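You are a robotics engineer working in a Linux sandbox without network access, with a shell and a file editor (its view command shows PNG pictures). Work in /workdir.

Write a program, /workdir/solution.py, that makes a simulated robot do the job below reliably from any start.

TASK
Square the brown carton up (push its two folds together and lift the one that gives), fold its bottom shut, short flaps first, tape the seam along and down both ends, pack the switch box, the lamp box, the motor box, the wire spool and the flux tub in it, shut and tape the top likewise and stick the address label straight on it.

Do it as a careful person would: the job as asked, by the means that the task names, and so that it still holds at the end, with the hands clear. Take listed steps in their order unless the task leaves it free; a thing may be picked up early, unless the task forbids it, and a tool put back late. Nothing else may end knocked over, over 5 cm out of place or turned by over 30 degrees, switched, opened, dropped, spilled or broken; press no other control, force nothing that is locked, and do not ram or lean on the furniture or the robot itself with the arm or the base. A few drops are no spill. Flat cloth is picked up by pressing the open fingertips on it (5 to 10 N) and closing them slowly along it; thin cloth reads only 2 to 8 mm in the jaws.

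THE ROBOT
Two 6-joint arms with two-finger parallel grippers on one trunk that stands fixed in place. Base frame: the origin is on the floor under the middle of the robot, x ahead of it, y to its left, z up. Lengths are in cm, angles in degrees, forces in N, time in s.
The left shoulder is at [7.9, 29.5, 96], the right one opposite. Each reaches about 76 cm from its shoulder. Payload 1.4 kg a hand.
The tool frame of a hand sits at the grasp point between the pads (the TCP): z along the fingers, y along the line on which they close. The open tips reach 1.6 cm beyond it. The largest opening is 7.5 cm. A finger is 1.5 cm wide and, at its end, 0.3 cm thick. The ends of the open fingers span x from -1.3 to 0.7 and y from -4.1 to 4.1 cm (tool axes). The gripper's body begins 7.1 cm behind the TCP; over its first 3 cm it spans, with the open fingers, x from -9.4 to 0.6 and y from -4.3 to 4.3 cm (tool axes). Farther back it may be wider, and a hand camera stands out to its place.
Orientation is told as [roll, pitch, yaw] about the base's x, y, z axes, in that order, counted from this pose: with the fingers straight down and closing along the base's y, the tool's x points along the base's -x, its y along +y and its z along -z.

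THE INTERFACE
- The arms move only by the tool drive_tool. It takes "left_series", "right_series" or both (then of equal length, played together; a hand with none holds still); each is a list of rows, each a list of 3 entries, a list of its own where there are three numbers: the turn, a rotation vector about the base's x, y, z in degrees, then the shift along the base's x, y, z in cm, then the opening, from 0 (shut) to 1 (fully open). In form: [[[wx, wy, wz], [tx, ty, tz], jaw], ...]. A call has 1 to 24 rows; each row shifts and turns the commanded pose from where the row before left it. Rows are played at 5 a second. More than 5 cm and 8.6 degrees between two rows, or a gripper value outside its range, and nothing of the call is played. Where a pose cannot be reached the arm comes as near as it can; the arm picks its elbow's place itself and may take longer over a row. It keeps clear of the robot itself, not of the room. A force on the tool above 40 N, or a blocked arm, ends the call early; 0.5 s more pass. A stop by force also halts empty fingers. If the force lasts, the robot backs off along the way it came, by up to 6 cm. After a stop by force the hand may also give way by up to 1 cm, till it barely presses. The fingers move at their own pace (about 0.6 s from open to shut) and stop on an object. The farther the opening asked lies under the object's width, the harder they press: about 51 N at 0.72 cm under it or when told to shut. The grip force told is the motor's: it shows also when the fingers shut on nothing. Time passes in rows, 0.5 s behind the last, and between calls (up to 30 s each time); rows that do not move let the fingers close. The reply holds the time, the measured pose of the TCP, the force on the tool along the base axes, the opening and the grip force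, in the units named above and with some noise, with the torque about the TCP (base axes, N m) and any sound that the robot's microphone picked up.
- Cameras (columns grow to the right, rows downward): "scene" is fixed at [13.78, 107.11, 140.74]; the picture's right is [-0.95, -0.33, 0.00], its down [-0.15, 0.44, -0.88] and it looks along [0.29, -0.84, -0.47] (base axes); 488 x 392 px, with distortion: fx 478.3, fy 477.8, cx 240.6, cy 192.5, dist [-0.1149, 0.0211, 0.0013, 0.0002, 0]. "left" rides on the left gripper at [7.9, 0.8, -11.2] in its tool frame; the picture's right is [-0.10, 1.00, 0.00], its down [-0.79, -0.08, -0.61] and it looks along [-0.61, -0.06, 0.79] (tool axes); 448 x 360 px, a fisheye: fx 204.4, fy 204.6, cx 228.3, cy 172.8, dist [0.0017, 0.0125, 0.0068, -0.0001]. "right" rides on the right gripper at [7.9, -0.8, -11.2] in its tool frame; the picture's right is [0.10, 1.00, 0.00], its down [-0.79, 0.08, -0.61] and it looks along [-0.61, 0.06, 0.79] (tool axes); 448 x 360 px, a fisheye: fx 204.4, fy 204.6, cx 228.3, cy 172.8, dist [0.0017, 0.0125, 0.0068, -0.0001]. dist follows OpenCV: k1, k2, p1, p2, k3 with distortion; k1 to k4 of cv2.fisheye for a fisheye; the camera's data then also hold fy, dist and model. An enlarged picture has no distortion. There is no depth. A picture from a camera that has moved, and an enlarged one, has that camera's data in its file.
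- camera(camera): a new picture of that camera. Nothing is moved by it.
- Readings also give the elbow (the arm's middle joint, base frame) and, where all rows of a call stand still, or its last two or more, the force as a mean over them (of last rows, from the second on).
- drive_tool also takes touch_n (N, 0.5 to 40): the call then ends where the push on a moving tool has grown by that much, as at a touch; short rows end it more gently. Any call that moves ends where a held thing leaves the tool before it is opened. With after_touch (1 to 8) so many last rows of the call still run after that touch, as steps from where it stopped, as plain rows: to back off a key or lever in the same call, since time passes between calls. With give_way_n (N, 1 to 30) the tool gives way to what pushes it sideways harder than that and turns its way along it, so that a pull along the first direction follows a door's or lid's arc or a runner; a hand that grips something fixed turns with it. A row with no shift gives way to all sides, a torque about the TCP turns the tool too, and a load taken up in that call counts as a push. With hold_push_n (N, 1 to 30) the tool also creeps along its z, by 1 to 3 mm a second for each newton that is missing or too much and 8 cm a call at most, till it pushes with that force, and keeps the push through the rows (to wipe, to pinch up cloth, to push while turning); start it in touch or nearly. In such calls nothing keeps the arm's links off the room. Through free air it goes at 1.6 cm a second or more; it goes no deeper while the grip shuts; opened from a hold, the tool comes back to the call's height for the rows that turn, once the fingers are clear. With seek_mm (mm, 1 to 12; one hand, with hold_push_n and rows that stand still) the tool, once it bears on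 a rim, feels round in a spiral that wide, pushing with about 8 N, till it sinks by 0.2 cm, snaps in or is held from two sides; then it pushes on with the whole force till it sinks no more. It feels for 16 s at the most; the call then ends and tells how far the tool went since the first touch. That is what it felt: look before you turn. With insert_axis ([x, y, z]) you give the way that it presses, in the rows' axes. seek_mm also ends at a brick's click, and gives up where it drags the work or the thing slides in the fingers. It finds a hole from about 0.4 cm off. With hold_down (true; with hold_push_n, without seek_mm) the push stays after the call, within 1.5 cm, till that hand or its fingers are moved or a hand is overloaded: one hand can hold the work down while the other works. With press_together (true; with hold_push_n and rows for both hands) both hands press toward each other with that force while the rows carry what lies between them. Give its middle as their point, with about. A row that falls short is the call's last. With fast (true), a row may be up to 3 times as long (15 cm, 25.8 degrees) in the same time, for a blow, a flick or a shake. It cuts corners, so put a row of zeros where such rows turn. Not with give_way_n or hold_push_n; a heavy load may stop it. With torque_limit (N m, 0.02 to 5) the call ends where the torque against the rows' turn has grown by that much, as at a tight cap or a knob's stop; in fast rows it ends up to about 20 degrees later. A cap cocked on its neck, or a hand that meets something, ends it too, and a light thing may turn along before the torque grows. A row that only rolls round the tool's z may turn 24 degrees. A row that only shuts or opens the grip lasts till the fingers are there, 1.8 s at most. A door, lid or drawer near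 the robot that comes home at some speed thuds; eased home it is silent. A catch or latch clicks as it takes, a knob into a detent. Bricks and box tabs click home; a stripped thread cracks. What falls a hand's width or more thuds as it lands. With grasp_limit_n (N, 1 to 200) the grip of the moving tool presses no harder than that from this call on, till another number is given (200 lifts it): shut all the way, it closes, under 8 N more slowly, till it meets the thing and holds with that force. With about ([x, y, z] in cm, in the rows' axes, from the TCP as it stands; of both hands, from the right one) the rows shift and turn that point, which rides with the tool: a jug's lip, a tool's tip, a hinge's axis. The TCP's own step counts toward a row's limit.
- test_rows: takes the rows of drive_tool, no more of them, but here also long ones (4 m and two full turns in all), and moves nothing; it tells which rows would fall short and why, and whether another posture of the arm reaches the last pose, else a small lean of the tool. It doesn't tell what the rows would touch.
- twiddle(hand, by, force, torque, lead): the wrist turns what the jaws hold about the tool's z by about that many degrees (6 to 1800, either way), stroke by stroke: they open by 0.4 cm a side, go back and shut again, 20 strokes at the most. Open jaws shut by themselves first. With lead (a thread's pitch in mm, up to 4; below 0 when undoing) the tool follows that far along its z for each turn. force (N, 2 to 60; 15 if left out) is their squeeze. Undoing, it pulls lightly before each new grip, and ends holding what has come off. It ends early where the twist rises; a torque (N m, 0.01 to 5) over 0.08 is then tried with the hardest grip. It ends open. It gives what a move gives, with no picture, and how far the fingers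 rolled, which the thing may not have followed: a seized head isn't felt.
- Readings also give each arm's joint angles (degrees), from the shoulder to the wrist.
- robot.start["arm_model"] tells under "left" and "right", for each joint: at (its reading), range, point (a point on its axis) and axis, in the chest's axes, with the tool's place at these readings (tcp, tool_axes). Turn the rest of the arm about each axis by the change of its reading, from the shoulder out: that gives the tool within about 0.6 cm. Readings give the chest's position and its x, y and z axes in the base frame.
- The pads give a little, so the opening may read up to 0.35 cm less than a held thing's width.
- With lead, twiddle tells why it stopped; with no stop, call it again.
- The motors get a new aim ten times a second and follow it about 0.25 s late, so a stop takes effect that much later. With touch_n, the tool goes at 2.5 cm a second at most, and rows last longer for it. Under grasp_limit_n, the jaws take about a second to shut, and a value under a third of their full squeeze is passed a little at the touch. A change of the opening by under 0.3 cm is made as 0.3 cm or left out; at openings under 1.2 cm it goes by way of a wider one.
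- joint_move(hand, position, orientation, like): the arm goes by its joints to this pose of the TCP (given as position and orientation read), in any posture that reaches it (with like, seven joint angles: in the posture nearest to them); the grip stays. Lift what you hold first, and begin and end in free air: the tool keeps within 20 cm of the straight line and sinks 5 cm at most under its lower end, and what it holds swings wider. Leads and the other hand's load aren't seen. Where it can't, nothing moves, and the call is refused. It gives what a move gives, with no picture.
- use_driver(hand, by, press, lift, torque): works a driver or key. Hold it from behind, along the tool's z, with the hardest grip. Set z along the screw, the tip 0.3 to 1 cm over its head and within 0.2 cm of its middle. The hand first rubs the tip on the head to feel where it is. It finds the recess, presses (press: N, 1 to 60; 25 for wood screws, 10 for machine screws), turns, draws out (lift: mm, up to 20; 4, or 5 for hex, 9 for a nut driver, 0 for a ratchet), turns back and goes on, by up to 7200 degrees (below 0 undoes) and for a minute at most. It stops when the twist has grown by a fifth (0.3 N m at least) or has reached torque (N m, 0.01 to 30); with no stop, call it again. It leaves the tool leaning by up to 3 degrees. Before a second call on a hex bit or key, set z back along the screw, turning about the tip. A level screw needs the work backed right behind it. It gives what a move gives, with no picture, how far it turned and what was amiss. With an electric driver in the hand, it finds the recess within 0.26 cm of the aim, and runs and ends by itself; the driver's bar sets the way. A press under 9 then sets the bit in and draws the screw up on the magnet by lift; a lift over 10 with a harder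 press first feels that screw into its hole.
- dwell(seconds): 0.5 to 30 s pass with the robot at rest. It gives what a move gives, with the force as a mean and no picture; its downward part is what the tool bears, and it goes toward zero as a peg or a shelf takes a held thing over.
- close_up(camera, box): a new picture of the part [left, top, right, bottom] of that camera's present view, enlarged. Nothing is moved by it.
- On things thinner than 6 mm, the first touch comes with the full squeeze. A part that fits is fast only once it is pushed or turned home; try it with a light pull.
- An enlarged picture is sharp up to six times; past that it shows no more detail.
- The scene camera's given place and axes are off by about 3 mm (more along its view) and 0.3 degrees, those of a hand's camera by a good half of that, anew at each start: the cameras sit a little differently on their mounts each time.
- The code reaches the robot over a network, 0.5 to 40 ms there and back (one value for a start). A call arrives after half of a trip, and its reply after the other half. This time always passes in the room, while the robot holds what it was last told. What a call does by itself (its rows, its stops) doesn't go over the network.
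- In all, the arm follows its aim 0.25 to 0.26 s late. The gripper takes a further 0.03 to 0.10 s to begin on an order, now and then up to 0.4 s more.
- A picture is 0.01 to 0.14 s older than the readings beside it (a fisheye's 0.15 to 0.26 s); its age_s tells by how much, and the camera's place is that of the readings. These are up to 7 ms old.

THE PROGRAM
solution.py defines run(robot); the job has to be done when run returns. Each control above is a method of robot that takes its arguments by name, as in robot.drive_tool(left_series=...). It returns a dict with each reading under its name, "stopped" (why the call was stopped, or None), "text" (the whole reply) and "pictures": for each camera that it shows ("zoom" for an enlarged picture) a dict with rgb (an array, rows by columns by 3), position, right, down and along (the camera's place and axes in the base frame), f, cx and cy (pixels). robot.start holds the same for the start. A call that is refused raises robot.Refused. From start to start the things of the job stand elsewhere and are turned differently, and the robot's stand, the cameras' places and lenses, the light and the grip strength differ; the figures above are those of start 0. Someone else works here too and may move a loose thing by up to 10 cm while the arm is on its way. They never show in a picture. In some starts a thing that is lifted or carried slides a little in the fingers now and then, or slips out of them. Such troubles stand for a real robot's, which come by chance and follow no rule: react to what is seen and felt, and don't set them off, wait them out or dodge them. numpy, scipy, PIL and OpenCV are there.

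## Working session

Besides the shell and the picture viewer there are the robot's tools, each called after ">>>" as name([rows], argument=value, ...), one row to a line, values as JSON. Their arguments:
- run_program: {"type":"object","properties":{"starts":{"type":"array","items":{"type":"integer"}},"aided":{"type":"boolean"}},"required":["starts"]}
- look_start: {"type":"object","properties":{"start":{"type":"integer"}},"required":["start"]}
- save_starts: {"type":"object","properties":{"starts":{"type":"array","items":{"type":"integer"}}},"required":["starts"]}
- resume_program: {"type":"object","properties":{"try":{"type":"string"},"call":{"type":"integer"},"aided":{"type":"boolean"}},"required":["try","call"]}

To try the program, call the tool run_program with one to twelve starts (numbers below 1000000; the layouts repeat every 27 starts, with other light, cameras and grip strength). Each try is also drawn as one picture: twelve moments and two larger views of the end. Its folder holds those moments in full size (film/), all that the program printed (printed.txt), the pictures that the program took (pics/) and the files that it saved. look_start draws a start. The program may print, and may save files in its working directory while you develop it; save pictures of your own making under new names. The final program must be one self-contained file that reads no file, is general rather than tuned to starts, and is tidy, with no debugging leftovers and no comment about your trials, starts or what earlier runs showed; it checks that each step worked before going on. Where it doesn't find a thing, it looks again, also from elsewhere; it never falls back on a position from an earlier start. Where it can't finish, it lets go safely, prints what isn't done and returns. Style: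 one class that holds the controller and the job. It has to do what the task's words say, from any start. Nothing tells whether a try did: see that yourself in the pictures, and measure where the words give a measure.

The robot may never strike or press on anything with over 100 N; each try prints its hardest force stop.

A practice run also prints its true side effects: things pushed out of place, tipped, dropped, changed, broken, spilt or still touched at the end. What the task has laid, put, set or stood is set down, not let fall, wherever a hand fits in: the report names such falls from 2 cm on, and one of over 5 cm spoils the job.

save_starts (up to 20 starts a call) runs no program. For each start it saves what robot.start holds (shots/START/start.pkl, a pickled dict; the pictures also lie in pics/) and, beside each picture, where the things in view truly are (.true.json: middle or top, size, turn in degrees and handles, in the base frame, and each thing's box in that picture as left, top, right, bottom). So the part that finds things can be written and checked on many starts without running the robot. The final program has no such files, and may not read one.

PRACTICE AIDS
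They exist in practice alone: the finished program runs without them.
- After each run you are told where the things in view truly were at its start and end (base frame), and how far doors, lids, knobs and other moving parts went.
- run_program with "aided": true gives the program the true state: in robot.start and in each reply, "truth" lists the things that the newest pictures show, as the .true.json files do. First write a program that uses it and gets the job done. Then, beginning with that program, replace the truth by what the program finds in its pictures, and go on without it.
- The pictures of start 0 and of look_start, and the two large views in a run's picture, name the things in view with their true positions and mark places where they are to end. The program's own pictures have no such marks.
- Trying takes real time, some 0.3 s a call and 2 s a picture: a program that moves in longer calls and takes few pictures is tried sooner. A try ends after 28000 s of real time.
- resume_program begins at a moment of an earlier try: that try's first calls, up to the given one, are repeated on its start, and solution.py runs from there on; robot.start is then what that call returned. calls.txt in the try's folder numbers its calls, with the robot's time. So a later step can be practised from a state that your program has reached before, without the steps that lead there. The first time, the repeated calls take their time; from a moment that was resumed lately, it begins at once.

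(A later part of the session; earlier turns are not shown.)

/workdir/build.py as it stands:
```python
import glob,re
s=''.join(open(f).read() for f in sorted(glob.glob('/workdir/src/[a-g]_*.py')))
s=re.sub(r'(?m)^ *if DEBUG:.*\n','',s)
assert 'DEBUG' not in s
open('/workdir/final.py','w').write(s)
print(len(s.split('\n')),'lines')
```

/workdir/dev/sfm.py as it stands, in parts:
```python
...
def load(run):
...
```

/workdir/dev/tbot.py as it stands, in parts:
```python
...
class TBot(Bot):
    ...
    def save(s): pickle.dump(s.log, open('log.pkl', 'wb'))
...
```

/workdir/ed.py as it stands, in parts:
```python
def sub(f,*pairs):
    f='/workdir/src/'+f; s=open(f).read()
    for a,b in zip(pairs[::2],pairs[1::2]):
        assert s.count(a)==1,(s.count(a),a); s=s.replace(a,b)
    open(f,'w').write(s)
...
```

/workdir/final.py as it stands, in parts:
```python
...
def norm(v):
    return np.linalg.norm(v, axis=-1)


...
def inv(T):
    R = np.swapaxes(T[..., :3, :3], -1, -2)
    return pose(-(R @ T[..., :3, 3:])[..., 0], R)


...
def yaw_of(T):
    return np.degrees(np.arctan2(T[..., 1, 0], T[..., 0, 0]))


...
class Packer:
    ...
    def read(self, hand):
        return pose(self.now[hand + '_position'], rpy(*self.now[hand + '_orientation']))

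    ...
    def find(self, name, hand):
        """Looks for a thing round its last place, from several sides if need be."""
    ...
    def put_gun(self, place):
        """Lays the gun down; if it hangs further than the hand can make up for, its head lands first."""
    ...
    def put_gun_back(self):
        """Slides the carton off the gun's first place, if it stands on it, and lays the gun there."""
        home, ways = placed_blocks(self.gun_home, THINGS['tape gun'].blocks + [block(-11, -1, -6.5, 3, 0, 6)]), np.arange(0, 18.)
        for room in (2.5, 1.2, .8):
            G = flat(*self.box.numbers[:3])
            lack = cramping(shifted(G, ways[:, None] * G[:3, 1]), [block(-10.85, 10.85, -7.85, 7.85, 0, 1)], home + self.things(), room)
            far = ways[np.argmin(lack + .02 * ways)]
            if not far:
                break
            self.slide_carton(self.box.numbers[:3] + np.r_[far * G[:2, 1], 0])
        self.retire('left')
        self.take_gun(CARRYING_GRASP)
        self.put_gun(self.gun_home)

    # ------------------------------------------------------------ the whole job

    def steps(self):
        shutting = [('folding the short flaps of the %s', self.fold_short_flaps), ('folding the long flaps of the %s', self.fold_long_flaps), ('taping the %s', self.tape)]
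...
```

```bash
cd /workdir; cat > ver.py <<'E'
import sys,glob,json,re,numpy as np
from PIL import Image,ImageDraw
def picks(d):
    P=[(f[:-5]+'.png',f.split('_')[-1][0],json.load(open(f))) for f in sorted(glob.glob(d+'/pics/*.json'),key=lambda f:int(f.split('/')[-1].split('_')[0]))]
    P=[(f,h,np.array(j['position'])) for f,h,j in P if 'position' in j]; s=''.join(x[1] for x in P)
    tape=[m.end()-1 for m in re.finditer('r{5,}(lr)+r',s) if m.start()>30 and P[m.end()-1][2][0]>47]
    ins=[i for i,(f,h,p) in enumerate(P) if h=='l' and p[1]<14 and tape[0]<i<tape[-1] and s[i-1]=='l'][-1]
    bot=[i for i in tape if i<ins][-1]
    return [P[i][0] for i in (bot-2,bot,ins,tape[-1]-2,tape[-1],s.rindex('l'))]
cols=[int(c) for c in sys.argv[1]]; D=sys.argv[2:]; W,H=225,190; per=6//len(cols)
M=Image.new('RGB',(W*6,H*-(-len(D)//per)))
for n,d in enumerate(D):
    p=picks(d); x,y=W*len(cols)*(n%per),H*(n//per)
    for k,c in enumerate(cols): M.paste(Image.open(p[c]).convert('RGB').crop((94,0,364,228)).resize((W,H),Image.LANCZOS),(x+W*k,y))
    ImageDraw.Draw(M).text((x+3,y+3),d.split('_')[-1],fill='yellow')
M.save('m.png')
E
python ver.py 012 runs/124_start* && echo ok
```

```text
ok
```

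View /workdir/m.png

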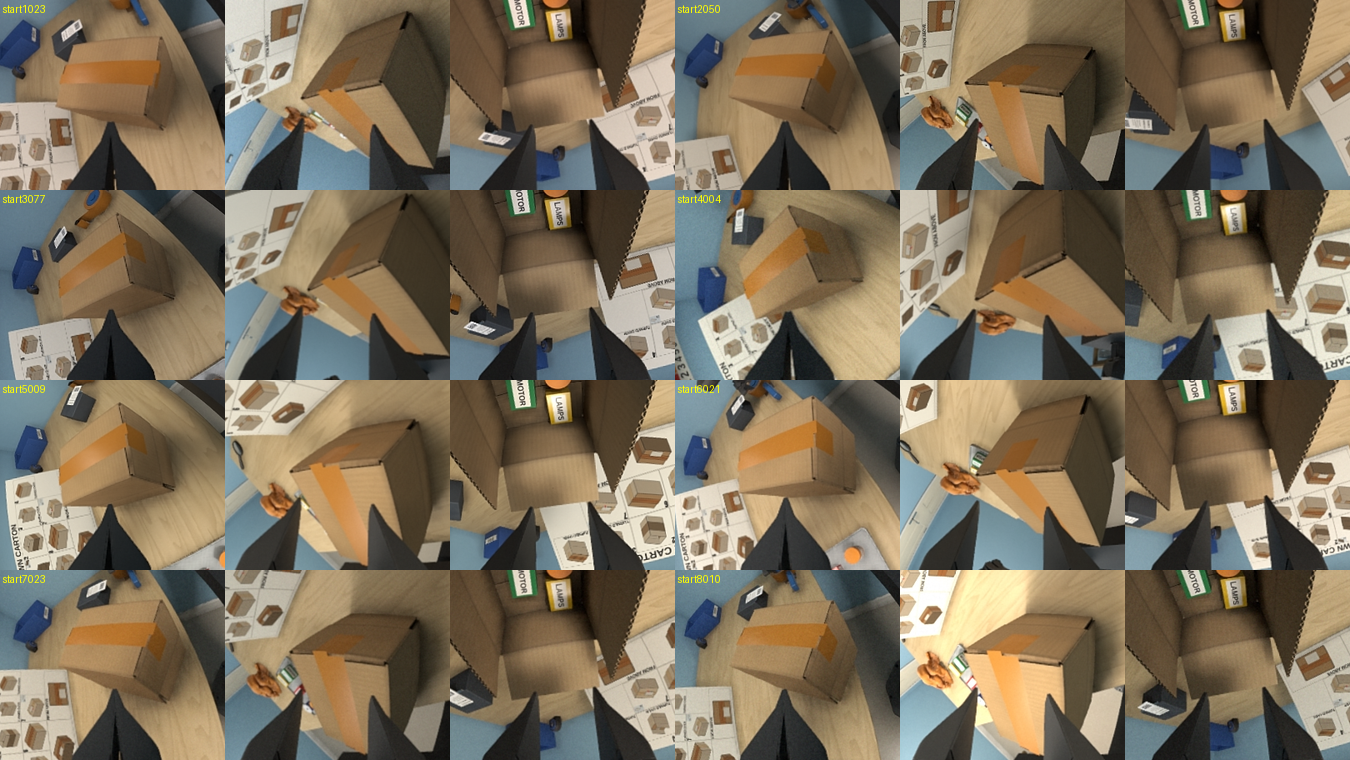

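View /workdir/runs/004_start1/pics/001_zoom.png

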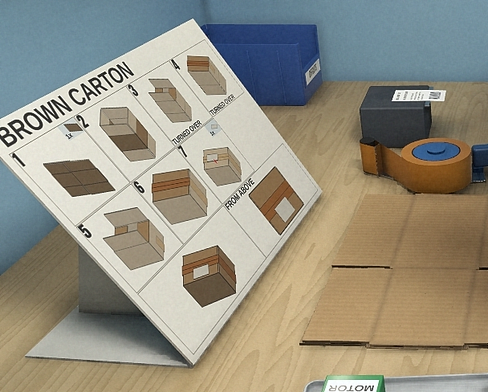

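```bash
cd /workdir; sed -n '/def survey/,/def share_out_bench/p;/def slide_flat/,/def true_up/p;/def lay_down/,/def pack(/p' src/g_job.py
```

```text
    def survey(self):
        """Looks the bench over with both hands, learns the arms' errors from the pictures and finds the things."""
        views = []
        for hand in HANDS:
            self.swing(hand, [self.posture(hand), SURVEY[0]])
        for hand in HANDS:
            for a, b in zip(SURVEY, SURVEY[1:]):
                self.swing(hand, [a, b])
                views.append(self.see(hand))
            self.swing(hand, [SURVEY[-1], SURVEY[0] if hand == 'left' else REST])
        self.error, matched = calibrate(views)
        if matched < 300:
            raise RuntimeError('the pictures of the bench do not agree')
        for hand in HANDS:
            own = [view for view in views if view.hand == hand]
            plan = plan_view(own, (35, 80, -60, 60), TABLE, 1)
            self.gain[hand] = WOOD / np.median(plan.rgb[plan.free > 0], 0)
            for view in own:
                view.rgb = (view.rgb * self.gain[hand]).astype(np.float32)
        self.edge, end = bench_edges(views)
        self.fixed = [block(-50, 150, end - 20, end, 0, 200)]
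        areas = {'board': (50, 95, -45, 55), 'tray': (18, 80, 5, 70), 'flat carton': (15, 80, -35, 50), 'tape gun': (18, 78, -55, 10), 'label': (25, 80, -70, -10)}
        for name in [*areas, *SLOTS]:
            area, floor = (areas[name], TABLE) if name in areas else (area_round(self.places['tray'], 24), TABLE + .4)
            T = locate(views, name, area, floor)
            self.places[name] = flat(np.mean(area[:2]), np.mean(area[2:]), 0, floor) if T is None else T
            if T is None:
                self.find(name, 'left' if self.places[name][1, 3] > 0 else 'right')
        beyond_tray = self.places['tray'][1, 3] + 19
        self.fixed.append(block(self.edge, 120, beyond_tray, 120, TABLE, TABLE + 9))
        self.gun_home = self.places['tape gun']
        self.share_out_bench()

    def share_out_bench(self):
    def slide_flat(self):
        """Draws the flat carton with two fingertips to where both folds can be reached."""
        for attempt in range(6):
            self.retire('right')
            start = place_of(self.find('flat carton', 'left'))
            way = slide_way(start, self.flat_spot, THINGS['flat carton'].blocks, self.fixed + self.things('flat carton'))
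            if (np.abs(way[0] - way[-1]) < np.array([2, 1.2, 5]) * (1 + attempt / 3)).all():
                return
            way = way[np.abs(way[:, 2] - way[0, 2]) < 55]
            T = flat(*way.T)
            middle = T[len(T) // 2]
            points = {hand: app(T, app(inv(middle), middle[:3, 3] + [-2, 9 * SIDE[hand], .7])) for hand in HANDS}
            axes = {hand: self.upright_fingers(hand, points[hand][::4]) for hand in HANDS}
            for hand in HANDS:
                self.travel(hand, tip_pose(points[hand][0] + 4 * Z, axes[hand]), 0)

            def contact(hand, s):
                return tip_pose([np.interp(s, range(len(way)), p) for p in points[hand].T], axes[hand]), np.eye(3)

            count = int(max(norm(np.diff(p, axis=0)).sum() for p in points.values()) / 3) + 2
            self.lead(contact, [0, 0, *np.linspace(0, len(way) - 1, count)[1:], len(way) - 1], -7 * Z, [-6, -6, -7], [6, 6, -7])
            self.drive({hand: shifted(self.tool(hand), 5 * Z) for hand in HANDS})
            self.places['flat carton'] = T[-1]
        raise RuntimeError('the flat carton does not slide')

    def push_folds(self):
        """Pushes the two folds together, lifts the one that gives and bends it past square, since it springs back."""
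        K = flat(*place_of(self.places['flat carton']))
        yaw, along = yaw_of(K) + 90, K[:3, 0]
        tips = {'left': TIP - .15 * Y, 'right': TIP + .9 * Y}
        fold_x = {'left': -18, 'right': 18}

        def stance(hand, angle):
            if hand == 'left':
                return rpy(-np.interp(angle, [60, 90, 112], [26, 34, 51]), 0, yaw)
            return rpy(22 + .3 * min(angle, 90) - .3 * max(angle - 118, 0), -.15 * min(angle, 90), yaw)

        def beside(hand, out, z):
            return tip_pose(app(K, [fold_x[hand] - SIDE[hand] * out, 0, z]), stance(hand, 0), tips[hand])

        for hand, jaw in zip(HANDS, (0, .2)):
            self.travel(hand, beside(hand, 1.4, 4), jaw)
        self.drive({hand: beside(hand, 1.4, -.8) for hand in HANDS}, .8, 2)
        clear = {hand: self.tip(hand, tips[hand])[2] - TABLE + .3 for hand in HANDS}
        self.drive({hand: [beside(hand, out, clear[hand]) for out in (1.4, -1)] for hand in HANDS}, .6, 1)
        found = {hand: self.tip(hand, tips[hand]) for hand in HANDS}
        if DEBUG: DEBUG.append(('folds', *[app(inv(K), p) for p in found.values()], *clear.values()))
        if abs(norm(found['left'] - found['right']) - 36.3) > 1.2:
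            self.drive({hand: [beside(hand, 1.4, .3), beside(hand, 1.4, 5)] for hand in HANDS})
            return False

        def folds(angle):
            a = np.radians(angle)
            return {'left': found['left'], 'right': found['right'] + 15 * (Z * np.sin(a) - along * (1 - np.cos(a)))}

        def pressing(hand, angle, force):
            p = folds(angle)[hand]
            return loaded(hand, tip_pose(p, stance(hand, angle), tips[hand]), (force, p))

        for force, angle in ((8, 0), (20, 0), (20, 6), (20, 10), (18, 15), (16, 22), (14, 30), (11, 45), (9, 60), (7, 75), (5, 90), (4, 102), (5, 112)):
            push = force * unit(folds(angle)['left'] + .3 * Z - folds(angle)['right'])
            self.drive({'left': pressing('left', angle, -push * [1, 1, 0] - Z * (3 + .1 * force)), 'right': pressing('right', angle, push - 2 * Z * (angle == 0))}, .8)
            if angle < 70 and norm(self.tip('left') - self.tip('right')) < norm(folds(angle)['left'] - folds(angle)['right']) - 3.5:
                self.drive({hand: shifted(self.tool(hand), 3 * Z - 4 * SIDE[hand] * along) for hand in HANDS})
                return False
        self.drive({'left': [tip_pose(self.tip('left') - out * along + up * Z, stance('left', angle))
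                             for out, up, angle in ((4, 3, 108), (9, 8, 90), (12, 15, 65))]})
        self.drive({'right': [pressing('right', angle, -5 * Z) for angle in (118, 128, 136, 142)]}, 1.2)
        self.call('dwell', seconds=15)
        self.drive({'right': [pressing('right', angle, 0 * Z) for angle in (135, 120, 105, 95)]}, 1.2)
        self.nudge('right', 7 * along + 3 * Z)
        self.box = carton(*app(K, [-7.3, -5.6, 0])[:2], yaw_of(K), -2, lying=True)
        return True

    def square_up(self):
        for _ in range(3):
            self.box = None
            self.slide_flat()
            if self.push_folds():
                self.measure_carton(doubt=2)
                del self.places['flat carton']
                return
        raise RuntimeError('the carton does not open')

    def stand_up(self):
        for _ in range(4):
            if not self.box.lying:
                return
            self.raise_carton()
        raise RuntimeError('the carton does not stand')

    def raise_carton(self):
        """Takes the lying carton by its upper flap and stands it on the working spot."""
        before, start, depth = self.box, rim(self.box), self.box.depth
        middle, yaw = app(start, -5.6 * Z), self.box.numbers[2]
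        pinch = app(inv(start) @ hinges(self.box)[1][F], [0, 0, FLAP - 1.6]) + 5.6 * Z

        def hold(s, slant, lift=0, back=0):
            tilt = 90 * (1 - s)
            z = TABLE + 7.85 * np.sin(np.radians(tilt)) + (depth - 5.6) * np.cos(np.radians(tilt)) + lift
            C = flat(*(middle[:2] + s * (self.spot[:2] - middle[:2])), yaw + s * (self.spot[2] - yaw), z) @ turn(0, tilt)
            axes = spin(0, -22 * (1 - s)) @ zy(spin(1, -slant) @ -Z, Y)
            return C @ pose(pinch - back * axes[:, 2], axes)

        slants = np.arange(15, 61, 5)
        Q, margin = self.reach('left', np.array([[hold(0, a, 0, 5)] + [hold(s, a, 2 * s) for s in (0, .3, .6, 1)] for a in slants]))
        gap = clearance('left', Q, hand_balls('left', 5), BODY + self.fixed + self.things()).min(1)
        slant = slants[np.argmax(np.minimum(margin.min(1), 15) + 3 * np.minimum(gap, 2) - np.abs(slants - 35) / 10)]
        self.retire('right')
        self.travel('left', hold(0, slant, 0, 5), .7)
        self.arrive('left', hold(0, slant))
        self.grip('left', 0, grasp_limit_n=200)
        self.drive({'left': [hold(s, slant, 2.5 * s) for s in np.linspace(0, 1, 13)[1:]]})
        self.drive({'left': hold(1, slant)}, .7, 1)
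        self.grip('left', .5)
        self.drive({'left': hold(1, slant, 0, 5)})
        self.box = carton(*self.spot, 4.5 if depth == OPEN_DEPTH else before.numbers[3], depth=depth)
        self.measure_carton(before=before)

    def true_up(self):
    def lay_down(self):
        for _ in range(4):
            if self.box.lying:
                return
            self.set_carton_right()
            self.tip_over()
        raise RuntimeError('the carton does not tip over')

    def tip_over(self):
        """Tips the carton between two fingertips, and lets its taped end down on the far one."""
        before, G = self.box, flat(*self.box.numbers[:3])
        stances = {hand: G[:3, :3] @ TIP_STANCES[hand] for hand in HANDS}

        def tilted(angle):
            return G @ pose([0, 7.85 - 17.2 * min(angle / 48, 1), 0], spin(0, -angle))

        def pin(hand, angle, gap, force):
            K = tilted(angle)
            out = K[:3, 1] * SIDE[hand]
            p = app(K, [0, 0, 13.3] if hand == 'left' else [0, -15.7, 16.7]) + out * (.3 + gap)
            return loaded(hand, tip_pose(p, stances[hand]), (-out * force, p))

        for hand in HANDS:
            self.travel(hand, pin(hand, 0, 2.5, 0), 0)
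        self.drive({hand: [pin(hand, 0, 0, 0)] + [pin(hand, angle, 0, 4 * (angle < 50)) for angle in np.linspace(0, 54, 15)] for hand in HANDS}, 1)
        self.nudge('right', 4 * Z - 4 * G[:3, 1])
        way = []
        for angle in range(60, 91, 6):
            back = np.interp(angle, [54, 84, 90], [4.5, 2, -1.5])
            p = app(tilted(angle), OPEN_DEPTH * Z) + back * stances['left'][:, 2] - Z * (.8 + .25 * back)
            way.append(tip_pose(np.maximum(p, [-99, -99, TABLE + 1.6]), stances['left']))
        self.drive({'left': way}, .6)
        self.nudge('left', 2 * G[:3, 1] + 7 * Z)
        self.box = carton(*app(G, [0, -3.2, 0])[:2], before.numbers[2] + 2.5, -before.numbers[3], depth=SHUT_DEPTH, lying=True)
        self.measure_carton(doubt=2.5, before=before)

    # ------------------------------------------------------------ packing

    def inside(self):
        """The carton's walls and flaps as thick blocks that leave only its inside free."""
        return [box for wall, flap, half in zip(*hinges(self.box), HALF_WALL)
                for box in placed_blocks(wall, [block(-30, 30, -.18, 20, -20, 0)]) + placed_blocks(flap, [block(.5 - half, half - .5, -.18, 10, 0, FLAP)])]

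    def plan_pick(self, name):
        """The tool's pose on a thing, the hand's pitch and the width between the fingers."""
        (length, breadth, height), T = SIZES[name], self.places[name]
        yaws = np.arange(-120, 121, 10) if length == breadth else yaw_of(T) + np.arange(0, 360, 90 if length < 6.3 else 180)
        angles, axes = orientations(yaws, np.arange(-10, 46, 5), np.arange(-20, 21, 5))
        widths = np.where(np.abs(wrap(angles[:, 0] - yaw_of(T), 180)) < 45, breadth, length)
        poses = tip_pose(app(T, Z * (height - PINCH_DEPTH)), axes)
        Q, margin = self.reach('left', np.array([poses, shifted(poses, 5 * Z)]))
        score = np.minimum(margin.min(0), 20) / 15 - 9 * (margin.min(0) < 3) - np.abs(angles[:, 1] - SLOTS[name][2]) / 15 - np.abs(angles[:, 2]) / 8 - (widths > breadth)
        for width in set(widths):
            score[widths == width] += 4 * np.minimum(clearance('left', Q[0, widths == width], hand_balls('left', min(width + 2.2, 7.5)), self.room(name, 'tray')), .6)
        best = score.argmax()
        return poses[best], angles[best, 1], widths[best]

    def plan_place(self, name, pitch, width):
        """The tool's poses from over the carton down to a thing's place in it."""
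        (length, breadth, height), S, walls, balls = SIZES[name], rim(self.box), self.inside(), hand_balls('left', width + .8)
        half = np.array([length + breadth - width, width, height]) / 2
        angles, axes = orientations(yaw_of(S) + np.arange(-30, 31, 10) * (1 if length == breadth else .33), pitch + np.arange(-15, 16, 5), np.arange(-8, 9, 4))
        held = axes @ rpy(0, -pitch, 0).T
        middle = app(S, [*SLOTS[name][:2], .75 - self.box.depth]) + Z * (np.abs(held[:, 2]) @ half)[:, None]
        tips = middle + held[:, :, 2] * (half[2] - PINCH_DEPTH)
        Q, margin = self.reach('left', tip_pose(tips, axes))
        score = np.minimum(margin, 15) / 10 + 3 * np.minimum(clearance('left', Q, balls, walls), 1.3)
        best = np.argmax(score - np.abs(angles - [yaw_of(S), pitch, 0]) @ [.05 * (length > breadth), .067, .067])
        (yaw, pitch, roll), (x, y, z) = angles[best], app(inv(S), tips[best])
        way = [tip_pose(tips[best], axes[best])]
        for up in (3.5, 7, 11, 15, FLAP + 3.5 - z):
            G = grid(x + np.arange(-3, 4) * (up > 4), [y, y * .6 if up > 4 else y], pitch + np.arange(0, 11, 2.5))
            poses = tip_pose(app(S, np.c_[G[:, :2], np.full(len(G), z + up)]), rpy(roll, -G[:, 2], yaw))
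            Q, margin = self.reach('left', poses)
            score = np.minimum(margin, 12) / 3 + 2 * np.minimum(clearance('left', Q, balls, walls), 2) - np.maximum(np.abs(G[:, 0]) - 6, 0)
            best = np.argmax(score - np.abs(G - [x, y, pitch]) @ [.15, .1, .03])
            x, y, pitch = G[best]
            way.append(poses[best])
        return way[::-1]

    def pick(self, name):
        """Lifts a thing; returns the hand's pitch and the width between the fingers."""
        for _ in range(4):
            T, pitch, width = self.plan_pick(name)
            self.travel('left', shifted(T, 6 * Z), min((width + 2.2) / 7.5, 1))
            if not self.still_there(name, 'left'):
                continue
            self.arrive('left', T)
            self.grip('left', 0, grasp_limit_n=20)
            if abs(self.width('left') - width) < .7:
                self.held = name
                self.load['left'] = load_balls(inv(T) @ self.places.pop(name), np.array([[0, 0, SIZES[name][2] / 2, norm(SIZES[name]) / 2 - .8]]))
                self.nudge('left', 6 * Z, 1.5)
                return pitch, width
            self.grip('left', min((width + 2.2) / 7.5, 1))
            self.nudge('left', 6 * Z)
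            self.find(name, 'left')
        raise RuntimeError('the %s cannot be grasped' % name)

    def put_in(self, name, pitch, width):
        way = self.plan_place(name, pitch, width)
        self.travel('left', way[0])
        self.drive({'left': way[1:-1] + [shifted(way[-1], Z)]}, 2)
        if self.width('left') < width - 1:
            raise RuntimeError('the %s is lost' % name)
        self.drive({'left': shifted(way[-1], .1 * Z)}, .5, 1)
        self.grip('left', (width + 1) / 7.5)
        self.held, self.load['left'] = None, NO_LOAD
        self.drive({'left': way[-2::-1]}, 2)

    def in_carton(self, name):
        """Whether a thing shows on the carton's floor, from where the hand is or else from over the middle."""
        S, views = rim(self.box), [self.see('left')]
        for elevation in (None, 90, 105):
            if elevation:
                views.append(self.look('left', app(S, -9 * Z), 32, yaw_of(S), elevation, 8))
            T = locate(views[-1:], name, area_round(S, 12), TABLE + .8)
            if T is not None and (np.abs(app(inv(S), T[:3, 3])[:2]) < [10, 7]).all():
                return True
        return False

    def pack(self, name):
```

```bash
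cd /workdir; grep -h "left the tool" runs/0[89]*/log.txt runs/1*/log.txt | sed 's/#[0-9]* t[0-9]* *//; s/: the held.*//' | sort | uniq -c; grep -c "" runs/124_start3077/calls.txt; grep -n "joint_move\|dwell" runs/124_start3077/calls.txt runs/124_start4004/calls.txt | cut -d: -f1,3 | cut -c10- | tr '\n' ';'; sed -n '/^def locate/,/^def /p' src/d_things.py; sed -n '/^SIZES/,/^THINGS/p' src/d_things.py | cut -c1-200
```

```text
      1 ! play attempt/clear_gun_away/put_gun/travel stopped in row 18 (right hand)
      3 ! play attempt/pack/pick/nudge stopped in row 5 (left hand)
      1 ! play attempt/pack/put_in/travel stopped in row 5 (left hand)
      1 ! play attempt/stick_label/take_label/peel_label stopped in row 3 (right hand)
      1 TROUBLE  swing |     self.play({hand: [aim(T) for T in kept + poses[-1:]]}, step, 1) |     ~~~~~~~~~^^^^^^^^^^^^^^^^^^^^^^^^^^^^^^^^^^^^^^^^^^^^^^^^^^^^^^ |   File "/workdir/src/g_job.py", line 180, in play |     raise RuntimeError('an arm was stopped: %s' % (reply['stopped'] or 'out of reach')) | RuntimeError: an arm was stopped: stopped in row 18 (right hand)
      1 TROUBLE  |     ~~~~~~~~~^^^^^^^^^^^^^^^^^^^^^^^^^^^^^^^^^^^^^^^^^^^^^^^^^^^^^^^^^^^^^^^^^^^^^^^^^^^^^^^^^^^^^^^^^^^^^^^^^^^^^^^^^^^^^^^^^^^^^^^^^^^^^^^^^ |   File "/workdir/src/g_job.py", line 180, in play |     raise RuntimeError('an arm was stopped: %s' % (reply['stopped'] or 'out of reach')) | RuntimeError: an arm was stopped: stopped in row 3 (right hand)
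      3 TROUBLE ) |     ~~~~~~~~~^^^^^^^^^^^^^^^^^^^^^^^^^^^^^^^^^^^^^^^^^^^^^^^^^^^^^^^^^^^^^^^^^^^^^^^^^^^^^^^^^^^^^^^^^^^^^^^^^^^^^^^^^^^^^^^^^^^^^^^^^^^^^^^^^ |   File "/workdir/src/g_job.py", line 211, in play |     raise RuntimeError('an arm was stopped: %s' % (reply['stopped'] or 'out of reach')) | RuntimeError: an arm was stopped: stopped in row 5 (left hand)
      1 TROUBLE in swing |     self.play({hand: [aim(T) for T in kept + poses[-1:]]}, step, 1) |     ~~~~~~~~~^^^^^^^^^^^^^^^^^^^^^^^^^^^^^^^^^^^^^^^^^^^^^^^^^^^^^^ |   File "/workdir/src/g_job.py", line 180, in play |     raise RuntimeError('an arm was stopped: %s' % (reply['stopped'] or 'out of reach')) | RuntimeError: an arm was stopped: stopped in row 5 (left hand)
735
start3077/calls.txt:114 220.4 s dwell;start3077/calls.txt:426 853.1 s joint_move;start3077/calls.txt:427 854.1 s dwell;start3077/calls.txt:428 854.8 s joint_move;start3077/calls.txt:431 858.7 s dwell;start3077/calls.txt:432 859.4 s joint_move;start4004/calls.txt:116 227.1 s dwell;start4004/calls.txt:286 546.5 s dwell;start4004/calls.txt:287 547.3 s joint_move;start4004/calls.txt:290 551.2 s dwell;start4004/calls.txt:291 551.9 s joint_move;start4004/calls.txt:378 697.8 s joint_move;start4004/calls.txt:409 733.0 s joint_move;start4004/calls.txt:780 1451.1 s joint_move;start4004/calls.txt:832 1533.1 s joint_move;def locate(views, name, area, floor=TABLE):
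    """A thing's pose, searched for in this area, or None."""
    kind = THINGS[name]
    guess = search(plan_view(views, area, floor + kind.level, kind.step), kind)
    near = sorted(views, key=lambda v: norm(v.T[:3, 3] - [*guess[:2], floor]))
    near = [v for v in near if in_sight(v, app(flat(*guess, floor), kind.lines[:, :3]), []).mean() > .5][:8]
    if not near:
        return None
    best, score = fit(near, lambda g: carried(flat(*g.T), kind.lines), [*guess, floor], [.4, .4, 2.5, .15], blurs=(.3, .15, 0, 0))
    T, shown = flat(*best), []
    for view in near:
        view.fields = {}
    for colour, P in kind.patches:
        P = app(T, P)
        shown.append(np.concatenate([likeness(sample(v.rgb, project(v, P)), colour)[in_sight(v, P, [])] for v in near] + [[0]]).mean())
    if DEBUG: DEBUG.append((name, score, shown, best - [*guess, floor]))
    return T if score > kind.least and min(shown) > .15 else None


def bench_edges(views):
SIZES = {'switch box': (7, 3.6, 2.4), 'lamp box': (6, 3.8, 2.6), 'motor box': (5.6, 4, 3.4), 'wire spool': (4.6, 4.6, 2.8), 'flux tub': (3.8, 3.8, 3.8)}
BOARD_FACE = turn(1, -54)
THINGS = {
```

```bash
cd /workdir; grep "NOT still there" runs/09[0-9]*/log.txt runs/1*/log.txt | sed 's/log.txt:#[0-9]* t[0-9]* *//; s/runs.//' | cut -c1-70 | head -20; grep -h "found \(flux\|wire\|switch\|motor\|lamp\)" runs/123_start{48,49,63}/log.txt | cut -c1-90 | awk '{k=$4 $5; if(k==p) {print q; print $0}; p=k; q=$0}'; sed -n '/^def likeness/,/^def /p' src/*.py | head -30; sed -n '/^THINGS/,/^    .tray/p' src/d_things.py | cut -c1-220; sed -n '/^def small_box\|^def thing\|^def packet/,/^$/p' src/d_things.py
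```

```text
099_start28/NOT still there flux tub [('flux tub', np.float64(1.147323
106_start37/NOT still there motor box [('motor box', np.float64(0.5554
106_start37/NOT still there motor box [('motor box', np.float64(0.5422
106_start43/NOT still there switch box [('switch box', np.float64(1.29
123_start45/NOT still there flux tub [('flux tub', np.float64(1.054122
123_start50/NOT still there lamp box [('lamp box', np.float64(1.232409
123_start63/NOT still there switch box [('switch box', np.float64(1.17
#377 t762   found wire spool [39.  42.3 -1.1] off [ 0.2 -0.1  0.2] -0.1 1.52
#407 t827   found wire spool [38.2 42.2  0.5] off [ 0.1 -0.1 -0. ] 12.5 1.49
#427 t834   found motor box [62.5 37.  -2.1] off [-0.   0.3  0.1] 0.9 1.24
#457 t897   found motor box [61.9 37.4 -1.3] off [ 0.2  0.4 -0.1] -0.3 1.32
#391 t772   found switch box [ 54.6  35.5 -86.9] off [-0.   0.1 -0.1] 0.1 1.39
#395 t775   found switch box [ 54.7  35.4 -86.9] off [ 0.1  0.2 -0.1] 0.1 1.39
#395 t775   found switch box [ 54.7  35.4 -86.9] off [ 0.1  0.2 -0.1] 0.1 1.39
#427 t839   found switch box [ 54.1  35.3 -87.9] off [ 0.1  0.1 -0.2] 0.1 1.38
def likeness(rgb, colour):
    """How like a colour these pixels are, from 0 to 1."""
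    red, blue, light, tint, shade, richer = COLOURS[colour]
    t = np.log(np.asarray(rgb, np.float32) + 10)
    r, b = t[..., 0] - t[..., 1], t[..., 2] - t[..., 1]
    rich = np.clip((r * red + b * blue) / (red ** 2 + blue ** 2), 1, richer)
    off = ((r - rich * red) ** 2 + (b - rich * blue) ** 2) / tint ** 2 + (t.mean(-1) - light) ** 2 / shade ** 2
    return (1 / (1 + off / 2) ** 2).astype(np.float32)


def block(x0, x1, y0, y1, z0, z1):
THINGS = {
    'switch box': small_box(SIZES['switch box'], 'red'),
    'lamp box': small_box(SIZES['lamp box'], 'yellow'),
    'motor box': small_box(SIZES['motor box'], 'green'),
    'wire spool': small_drum(SIZES['wire spool'], 'white', (2.3, .55)),
    'flux tub': small_drum(SIZES['flux tub'], 'orange', (1.9,)),
    'flat carton': thing(.9, [oblong(-2.7, 17.8, y * 5.6, y * 13.1, 1, 1.5) for y in (-1, 1)] + [oblong(-17.7, -3.35, y * 5.2, y * 12.8, .8, 1.5) for y in (-1, 1)]
                         + [line([x, y * 5.6, 1.1], [x, y * 12.7, 1.1], 12) for x in (-3.35, -2.7) for y in (-1, 1)]
                         + [line([x, -5.5, .6], [x, 5.5, .6], 8) for x in (-18, 18)],
                         [('card', patch(-16, 16, -11, 11, .7))], [block(-18, 18, -13.1, 13.1, 0, 1.2)], np.arange(-180, 180, 3), .3, .4),
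    'tray': thing(1, [oblong(-8.5, 8.5, -13, 13, 1.2)], [('steel', oblong(-7.5, 7.5, -12, 12, .6)[:, :3])], [block(-8.5, 8.5, -13, 13, 0, 1.2)],
def thing(level, lines, patches, blocks, yaws, step, least):
    """How a thing looks (edges and coloured patches), the room it takes, and how to search for it; z counts from its foot."""
    return SimpleNamespace(level=level, lines=np.vstack(lines), patches=patches, blocks=blocks, yaws=yaws, step=step, least=least)

def small_box(size, colour):
    x, y, z = size[0] / 2, size[1] / 2, size[2]
    lines = [oblong(-x, x, -y, y, z, .5), oblong(-.9 * x, .9 * x, -.6 * y, .6 * y, z)]
    patches = [(colour, oblong(-x + .2, x - .2, -y + .35, y - .35, z, .5)[:, :3]), ('white', oblong(-.8 * x, .8 * x, -.45 * y, .45 * y, z)[:, :3])]
    return thing(z, lines, patches, [block(-x, x, -y, y, 0, z)], np.arange(-90, 90, 6), .15, .55)
```

```bash
cd /workdir; for d in 099_start28 106_start43 123_start45 123_start50; do grep -B2 -A0 "NOT still" runs/$d/log.txt | cut -c1-85; done; grep -n "^COLOURS" -A5 src/*.py | cut -c1-200; sed -n '/^def search(/,/^def locate/p;/^def small_drum/,/^$/p' src/d_things.py | head -40; sed -n '/^def plan_view/,/^$/p' src/c_fit.py
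```

```text
#316 t674   found flux tub [41.5 35.9 -0.3] off [-0.2 -0.1  0. ] 84.7 1.27
#320 t678   found flux tub [44.6 36.1  0.1] off [-0.2 -0.   0.1] -88.9 1.25
#320 t678   NOT still there flux tub [('flux tub', np.float64(1.1473236545239702), [n
#416 t832   found switch box [ 48.1  36.  -81.6] off [-0.2 -0.1 -0.1] -0.6 1.41
#420 t836   found switch box [ 40.2  35.6 -80.8] off [-0.1  0.   0. ] 0.2 1.34
#420 t836   NOT still there switch box [('switch box', np.float64(1.297680371147517),
#583 t1058   found flux tub [45.7 32.5  0. ] off [-0.  -0.1 -0.1] -90.0 1.19
#587 t1062   found flux tub [48.9 32.3 -0.2] off [ 0.2 -0.  -0.1] -88.2 1.18
#587 t1062   NOT still there flux tub [('flux tub', np.float64(1.0541226028034956), [
#409 t817   found lamp box [57.8 49.4  1.7] off [-0.2  0.1 -0.2] -0.3 1.27
#414 t828   found lamp box [53.  49.4  0.7] off [-0.  0. -0.] -1.3 1.27
#414 t828   NOT still there lamp box [('lamp box', np.float64(1.2324099375320976), [n
src/d_things.py:7:COLOURS = dict(wood=(.13, -.29, 5, .04, .3, 1), card=(.18, -.36, 5, .04, .3, 1), steel=(-.02, -.04, 5.25, .06, .25, 1),
src/d_things.py-8-               white=(-.02, -.05, 5.55, .08, .35, 2), dark=(-.05, 0, 4.4, .08, .35, 1), blue=(-.33, .29, 4.6, .15, .5, 1.4),
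src/d_things.py-9-               orange=(.33, -.68, 4.8, .14, .55, 1.5), red=(.6, -.09, 4.85, .22, .45, 2), yellow=(.11, -.7, 5.1, .15, .45, 1.6),
src/d_things.py-10-               green=(-.3, -.24, 4.95, .15, .5, 1.8))
src/d_things.py-11-
src/d_things.py-12-
def small_drum(size, colour, rings):
    r, z = size[0] / 2, size[2]
    return thing(z, [circle(0, 0, z, k) for k in rings], [(colour, circle(0, 0, z, .7 * r)[:, :3])], [block(-r, r, -r, r, 0, z)], [0], .15, .55)

def search(plan, kind):
    """The place and turn at which a thing fits a plan view best."""
    layers = [edges(plan, 1)[..., 0], edges(plan, 1)[..., 1]] + [likeness(plan.rgb, colour) * plan.free for colour, _ in kind.patches]
    layers, best = [np.ascontiguousarray(layer, np.float32) for layer in layers], (-9, None)
    reach = int(norm(kind.lines[:, :2]).max() / plan.step) + 3
    for yaw in kind.yaws:
        R = spin(2, yaw)[:2, :2]
        d = unit(kind.lines[:, 3:5] - kind.lines[:, :2]) @ R.T
        marks = [(kind.lines, d[:, 1] ** 2 - d[:, 0] ** 2), (kind.lines, 2 * d[:, 0] * d[:, 1])] + [(P, .7) for _, P in kind.patches]
        score = 0
        for layer, (P, weight) in zip(layers, marks):
            kernel = np.zeros((2 * reach + 1,) * 2, np.float32)
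            np.add.at(kernel, tuple(np.round(P[:, :2] @ R.T / plan.step + reach).astype(int).T), weight / len(P))
            score = score + cv2.filter2D(layer, -1, kernel, borderType=cv2.BORDER_CONSTANT)
        at = np.unravel_index(score.argmax(), score.shape)
        if score[at] > best[0]:
            best = score[at], [*(plan.corner[:2] + np.array(at) * plan.step), yaw]
    return best[1]


def locate(views, name, area, floor=TABLE):
def plan_view(views, box, z, step=.2):
    """What the views together show in a level plane: things at that height come out sharp."""
    P = plan_points(*box, z, step)
    total, gu, gv, colour = 1e-4, 0, 0, 0
    for view in views:
        ray = view.T[:3, 3] - P
        far, uv = norm(ray), project(view, P)
        free = cv2.erode(sample(view.free, uv, cv2.INTER_NEAREST), np.ones((5, 5), np.uint8))
        weight = (free * (far < 65) * (ray[..., 2] / far) ** 2 * (30 / far) ** 2).astype(np.float32)[..., None]
        rgb = sample(view.rgb, uv)
        u, v = slopes(rgb)
        total, gu, gv, colour = total + weight, gu + weight * u, gv + weight * v, colour + weight * rgb
    free = (total[..., 0] > .02).astype(np.uint8)
    return SimpleNamespace(dist='plan', corner=P[0, 0], step=step, rgb=colour / total, free=free,
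                           fields={0: edge_field(gu / total, gv / total, free, .012)})
```

```bash
cd /workdir; export OMP_NUM_THREADS=1 OPENBLAS_NUM_THREADS=1; grep -n "^def wrap" -A2 src/a_geo.py; cat > t.py <<'E'
from ed import *
sub('g_job.py',"""        self.put_gun(self.gun_home)
""","""        self.put_gun(self.gun_home)
        off = inv(self.gun_home) @ self.find('tape gun', 'right')
        if norm(off[:2, 3]) > 4 or abs(yaw_of(off)) > 20:
            raise RuntimeError('the tape gun is not back in its place')
""")
E
python t.py; python build.py; python unused.py; (python fake.py 8 | tail -2 & python fake.py 23 | tail -2; wait); grep -n '#\|"""' final.py | grep -v "# -----" | sed -n '1,200p' | cut -d: -f2- | sed 's/^ *//' | cut -c1-150 | head -62
```

```text
97:def wrap(degrees, period=360):
98-    return (degrees + period / 2) % period - period / 2
99-
1916 lines
unused run
unused attrs ['fields']
undefined []
classes ['Packer'] longest 173
[]
pics 76

pics 92

"""Squares, folds, tapes, packs and labels the brown carton. Lengths in cm, angles in degrees, forces in N."""
"""Rotations about the base axis number k."""
"""Points p (..., n, 3), or one point, carried by the pose or poses T."""
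"""The orientation with the fingers along z, closing about along y."""
"""Shoulder, elbow, wrist pitch joint and wrist; the last link's axes; the tool's pose."""
"""Joint angles for tool poses, and their margin to the nearest limit (negative: out of reach)."""
"""The joint torques (N m) of a force at a point of the hand."""
"""The aim at which the soft arm rests at T while it exerts these (force, point) loads."""
"""Balls (x, y, z, radius) that cover the hand and its camera, in the tool frame."""
"""Centres and radii of the balls that cover the hand and the arm."""
"""The least gap between the arm at these joint angles and boxes, its own upper arm and the other arm."""
"""A hand camera's picture, taken with the tool read at T."""
"""Where the picture shows the room, and not these balls or the lens's dark rim."""
"""The places of the pixels of a plan view: rows along x, columns along y."""
# A hand's errors: 6 joint offsets, 3 of the stand, 6 of the camera's mount, 6 of the joints' give under the arm's weight.
"""The readings are about right in the middle of the arm's range."""
"""The picture's fine pattern on these places, and where it is seen from near enough."""
"""Bearings, rough places and descriptions of the marks that a picture shows on the bench."""
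"""Pairs of views, with their bearings, that show the same mark."""
"""By how many degrees the two rays to each mark miss each other."""
"""The errors of both arms with which the rays to like marks meet, and how many pairs of rays then do."""
"""For each pixel the strength and the doubled angle of the edge through it; strong edges count little more than clear ones."""
"""What the views together show in a level plane: things at that height come out sharp."""
"""Points along an edge, each with a second one a little further on."""
"""Which points the view shows, with these boxes in the way."""
"""How well each point of these outlines lies on a like edge of the view; blur is in cm."""
"""The numbers near guess with which model's outlines lie best on the views' edges, and how well they do."""
# Red and blue against green and the lightness, as logarithms; the spread of tint and of lightness; how much richer it may look.
"""How like a colour these pixels are, from 0 to 1."""
"""How a thing looks (edges and coloured patches), the room it takes, and how to search for it; z counts from its foot."""
"""The place and turn at which a thing fits a plan view best."""
"""A thing's pose, searched for in this area, or None."""
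"""The x of the bench's front edge and the y of its right end."""
# Its walls and flaps: the short ones at the left and right end of the seam, the near and the far long one.
"""A carton with the middle of its upper (if lying: nearer) rim over x, y; a flap's angle is 0 when straight, 90 when shut."""
"""The frame in the middle of the rim: x along the seam, y to the far wall, z out of the carton."""
"""Frames on the four hinges (x along, y outward, z along the wall), and those of the flaps on them."""
"""The edges of the walls, then those of each flap."""
"""The angle at which a flap fits the views best; one that is hidden stays as it was thought to be."""
"""The carton as the views show it, and how well it fits; the flaps that were worked on may stand anyhow."""
"""Fits of the carton from the likeliest places far round the one where it was thought to be."""
"""How much more of this carton's outline the views show than chance would."""
"""The share that is seen to be taped of the seam and of the way down each end."""
"""The pose that the arm reads when its tool truly is at T, or as near as the joints allow."""
"""Joint angles that lead from start to goal with this much room, less only near the ends; or None."""
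"""By how much these blocks, set down at each of the poses T, come nearer to the boxes than room."""
"""Places (x, y, yaw) by which these blocks slide from start to goal past the boxes."""
# The tape gun's frame lies in its middle plane, x along the handle to the head.
# The roller's way in the rim's frame: x, z, the handle's lean, the push along x and along z.
# How the hands stand, in the rim's frame, while the short flaps are at these angles, and for other work on the flaps.
# For each thing in the order of packing: its place on the carton's floor, and how the hand should lean to put it there.
# The label's frame lies at its free end, x along it. It goes on the near flap, beside the seam.
"""The gun's pose with its roller at x, z over the seam."""
"""This grasp with the fingers leaning so far toward the gun's head."""
"""The grasp with the lean that the gun's blue parts show in the view of the hand at T, if its head has dropped; else None."""
"""The tool's pose on the gun as the view of the hand at T shows it."""
"""How far the fingertips go over the label's end; twisted ones tend to squeeze it out."""
"""The tool's pose on the label's free end, in the frame of the label's feeder."""
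"""The shift and the turns (yaw, droop, roll) from T with which the label lies in the views, and how well it fits."""
"""Drives the two arms and does the job."""
"""Joint angles for true poses, and how far the motors then are from their limits."""
"""Moves the hands in step through these poses, given as the arms read them."""
```

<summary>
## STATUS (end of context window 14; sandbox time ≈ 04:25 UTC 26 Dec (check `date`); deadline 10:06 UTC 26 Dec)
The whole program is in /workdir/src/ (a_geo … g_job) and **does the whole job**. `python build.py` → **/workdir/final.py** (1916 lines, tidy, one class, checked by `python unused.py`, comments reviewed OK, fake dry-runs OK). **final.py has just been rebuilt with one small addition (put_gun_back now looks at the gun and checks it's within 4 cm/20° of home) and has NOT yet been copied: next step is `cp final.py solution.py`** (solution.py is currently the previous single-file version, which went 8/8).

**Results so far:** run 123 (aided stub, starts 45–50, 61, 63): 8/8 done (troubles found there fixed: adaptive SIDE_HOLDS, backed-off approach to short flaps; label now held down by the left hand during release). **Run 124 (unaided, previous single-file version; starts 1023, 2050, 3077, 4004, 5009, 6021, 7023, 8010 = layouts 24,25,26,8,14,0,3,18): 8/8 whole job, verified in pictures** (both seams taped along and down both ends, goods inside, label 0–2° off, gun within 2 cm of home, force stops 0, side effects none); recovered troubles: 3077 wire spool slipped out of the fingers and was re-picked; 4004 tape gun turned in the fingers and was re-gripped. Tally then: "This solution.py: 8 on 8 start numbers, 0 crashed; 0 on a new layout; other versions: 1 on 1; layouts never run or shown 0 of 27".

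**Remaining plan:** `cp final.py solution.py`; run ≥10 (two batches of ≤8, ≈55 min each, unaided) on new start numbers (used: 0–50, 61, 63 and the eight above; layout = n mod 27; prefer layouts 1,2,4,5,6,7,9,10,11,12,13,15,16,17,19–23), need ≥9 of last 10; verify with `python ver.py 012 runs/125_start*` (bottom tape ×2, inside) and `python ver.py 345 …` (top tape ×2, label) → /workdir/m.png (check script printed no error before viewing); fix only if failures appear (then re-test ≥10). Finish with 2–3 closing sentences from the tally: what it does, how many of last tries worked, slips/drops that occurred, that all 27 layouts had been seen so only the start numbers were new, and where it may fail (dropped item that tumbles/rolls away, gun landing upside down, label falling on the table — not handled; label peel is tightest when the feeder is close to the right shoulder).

```bash
cd /workdir && cp final.py solution.py && wc -l solution.py && python -c "import ast;ast.parse(open('solution.py').read())" && python unused.py; ls runs | tail -12; grep -n "def put_gun_back" -A45 solution.py
```

```text
1915 solution.py
unused run
unused attrs ['fields']
undefined []
classes ['Packer'] longest 173
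[]
123_start49
123_start50
123_start61
123_start63
124_start1023
124_start2050
124_start3077
124_start4004
124_start5009
124_start6021
124_start7023
124_start8010
1829:    def put_gun_back(self):
1830-        """Slides the carton off the gun's first place, if it stands on it, and lays the gun there."""
1831-        home, ways = placed_blocks(self.gun_home, THINGS['tape gun'].blocks + [block(-11, -1, -6.5, 3, 0, 6)]), np.arange(0, 18.)
1832-        for room in (2.5, 1.2, .8):
1833-            G = flat(*self.box.numbers[:3])
1834-            lack = cramping(shifted(G, ways[:, None] * G[:3, 1]), [block(-10.85, 10.85, -7.85, 7.85, 0, 1)], home + self.things(), room)
1835-            far = ways[np.argmin(lack + .02 * ways)]
1836-            if not far:
1837-                break
1838-            self.slide_carton(self.box.numbers[:3] + np.r_[far * G[:2, 1], 0])
1839-        self.retire('left')
1840-        self.take_gun(CARRYING_GRASP)
1841-        self.put_gun(self.gun_home)
1842-        off = inv(self.gun_home) @ self.find('tape gun', 'right')
1843-        if norm(off[:2, 3]) > 4 or abs(yaw_of(off)) > 20:
1844-            raise RuntimeError('the tape gun is not back in its place')
1845-
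1846-    # ------------------------------------------------------------ the whole job
1847-
1848-    def steps(self):
1849-        shutting = [('folding the short flaps of the %s', self.fold_short_flaps), ('folding the long flaps of the %s', self.fold_long_flaps), ('taping the %s', self.tape)]
1850-        return ([('finding the things', self.survey), ('clearing the gun away', self.clear_gun_away), ('squaring the carton', self.square_up),
1851-                 ('standing it bottom up', self.stand_up)] + [(text % 'bottom', step) for text, step in shutting]
1852-                + [('tipping it over', self.lay_down), ('standing it upright', self.stand_up), ('opening its top', self.spread_short_flaps)]
1853-                + [('packing the ' + name, lambda name=name: self.pack(name)) for name in SLOTS] + [(text % 'top', step) for text, step in shutting]
1854-                + [('sticking the label on', self.stick_label), ('pressing it down', self.press_label), ('putting the gun back', self.put_gun_back),
1855-                   ('taking the hands away', self.retire)])
1856-
1857-    def rise(self, hand):
1858-        """Lifts the hand straight up till its load is clear of everything."""
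1859-        ups = np.arange(2., 21)
1860-        way = shifted(self.tool(hand), ups[:, None] * Z)
1861-        Q, margin = self.reach(hand, way)
1862-        gap = clearance(hand, Q, self.balls(hand), self.room())
1863-        self.drive({hand: self.bearing(hand, way[np.argmax(np.minimum(gap, 3) - 9 * (margin < 0) - .02 * ups)])}, 1.5)
1864-
1865-    def free_hand(self, hand):
1866-        """After a mishap: sets down what the hand carries, or notes where it was lost, and takes the hand away."""
1867-        self.call('dwell', seconds=.5)
1868-        self.settle(hand, self.bearing(hand, self.read(hand)))
1869-        T, empty = self.tool(hand), self.jaw[hand] > 0 or self.width(hand) < 1.5
1870-        if hand == 'right' and self.grasp is not None:
1871-            if not empty:
1872-                self.check_gun()
1873-                self.rise(hand)
1874-                return self.put_gun(self.gun_spot)
```

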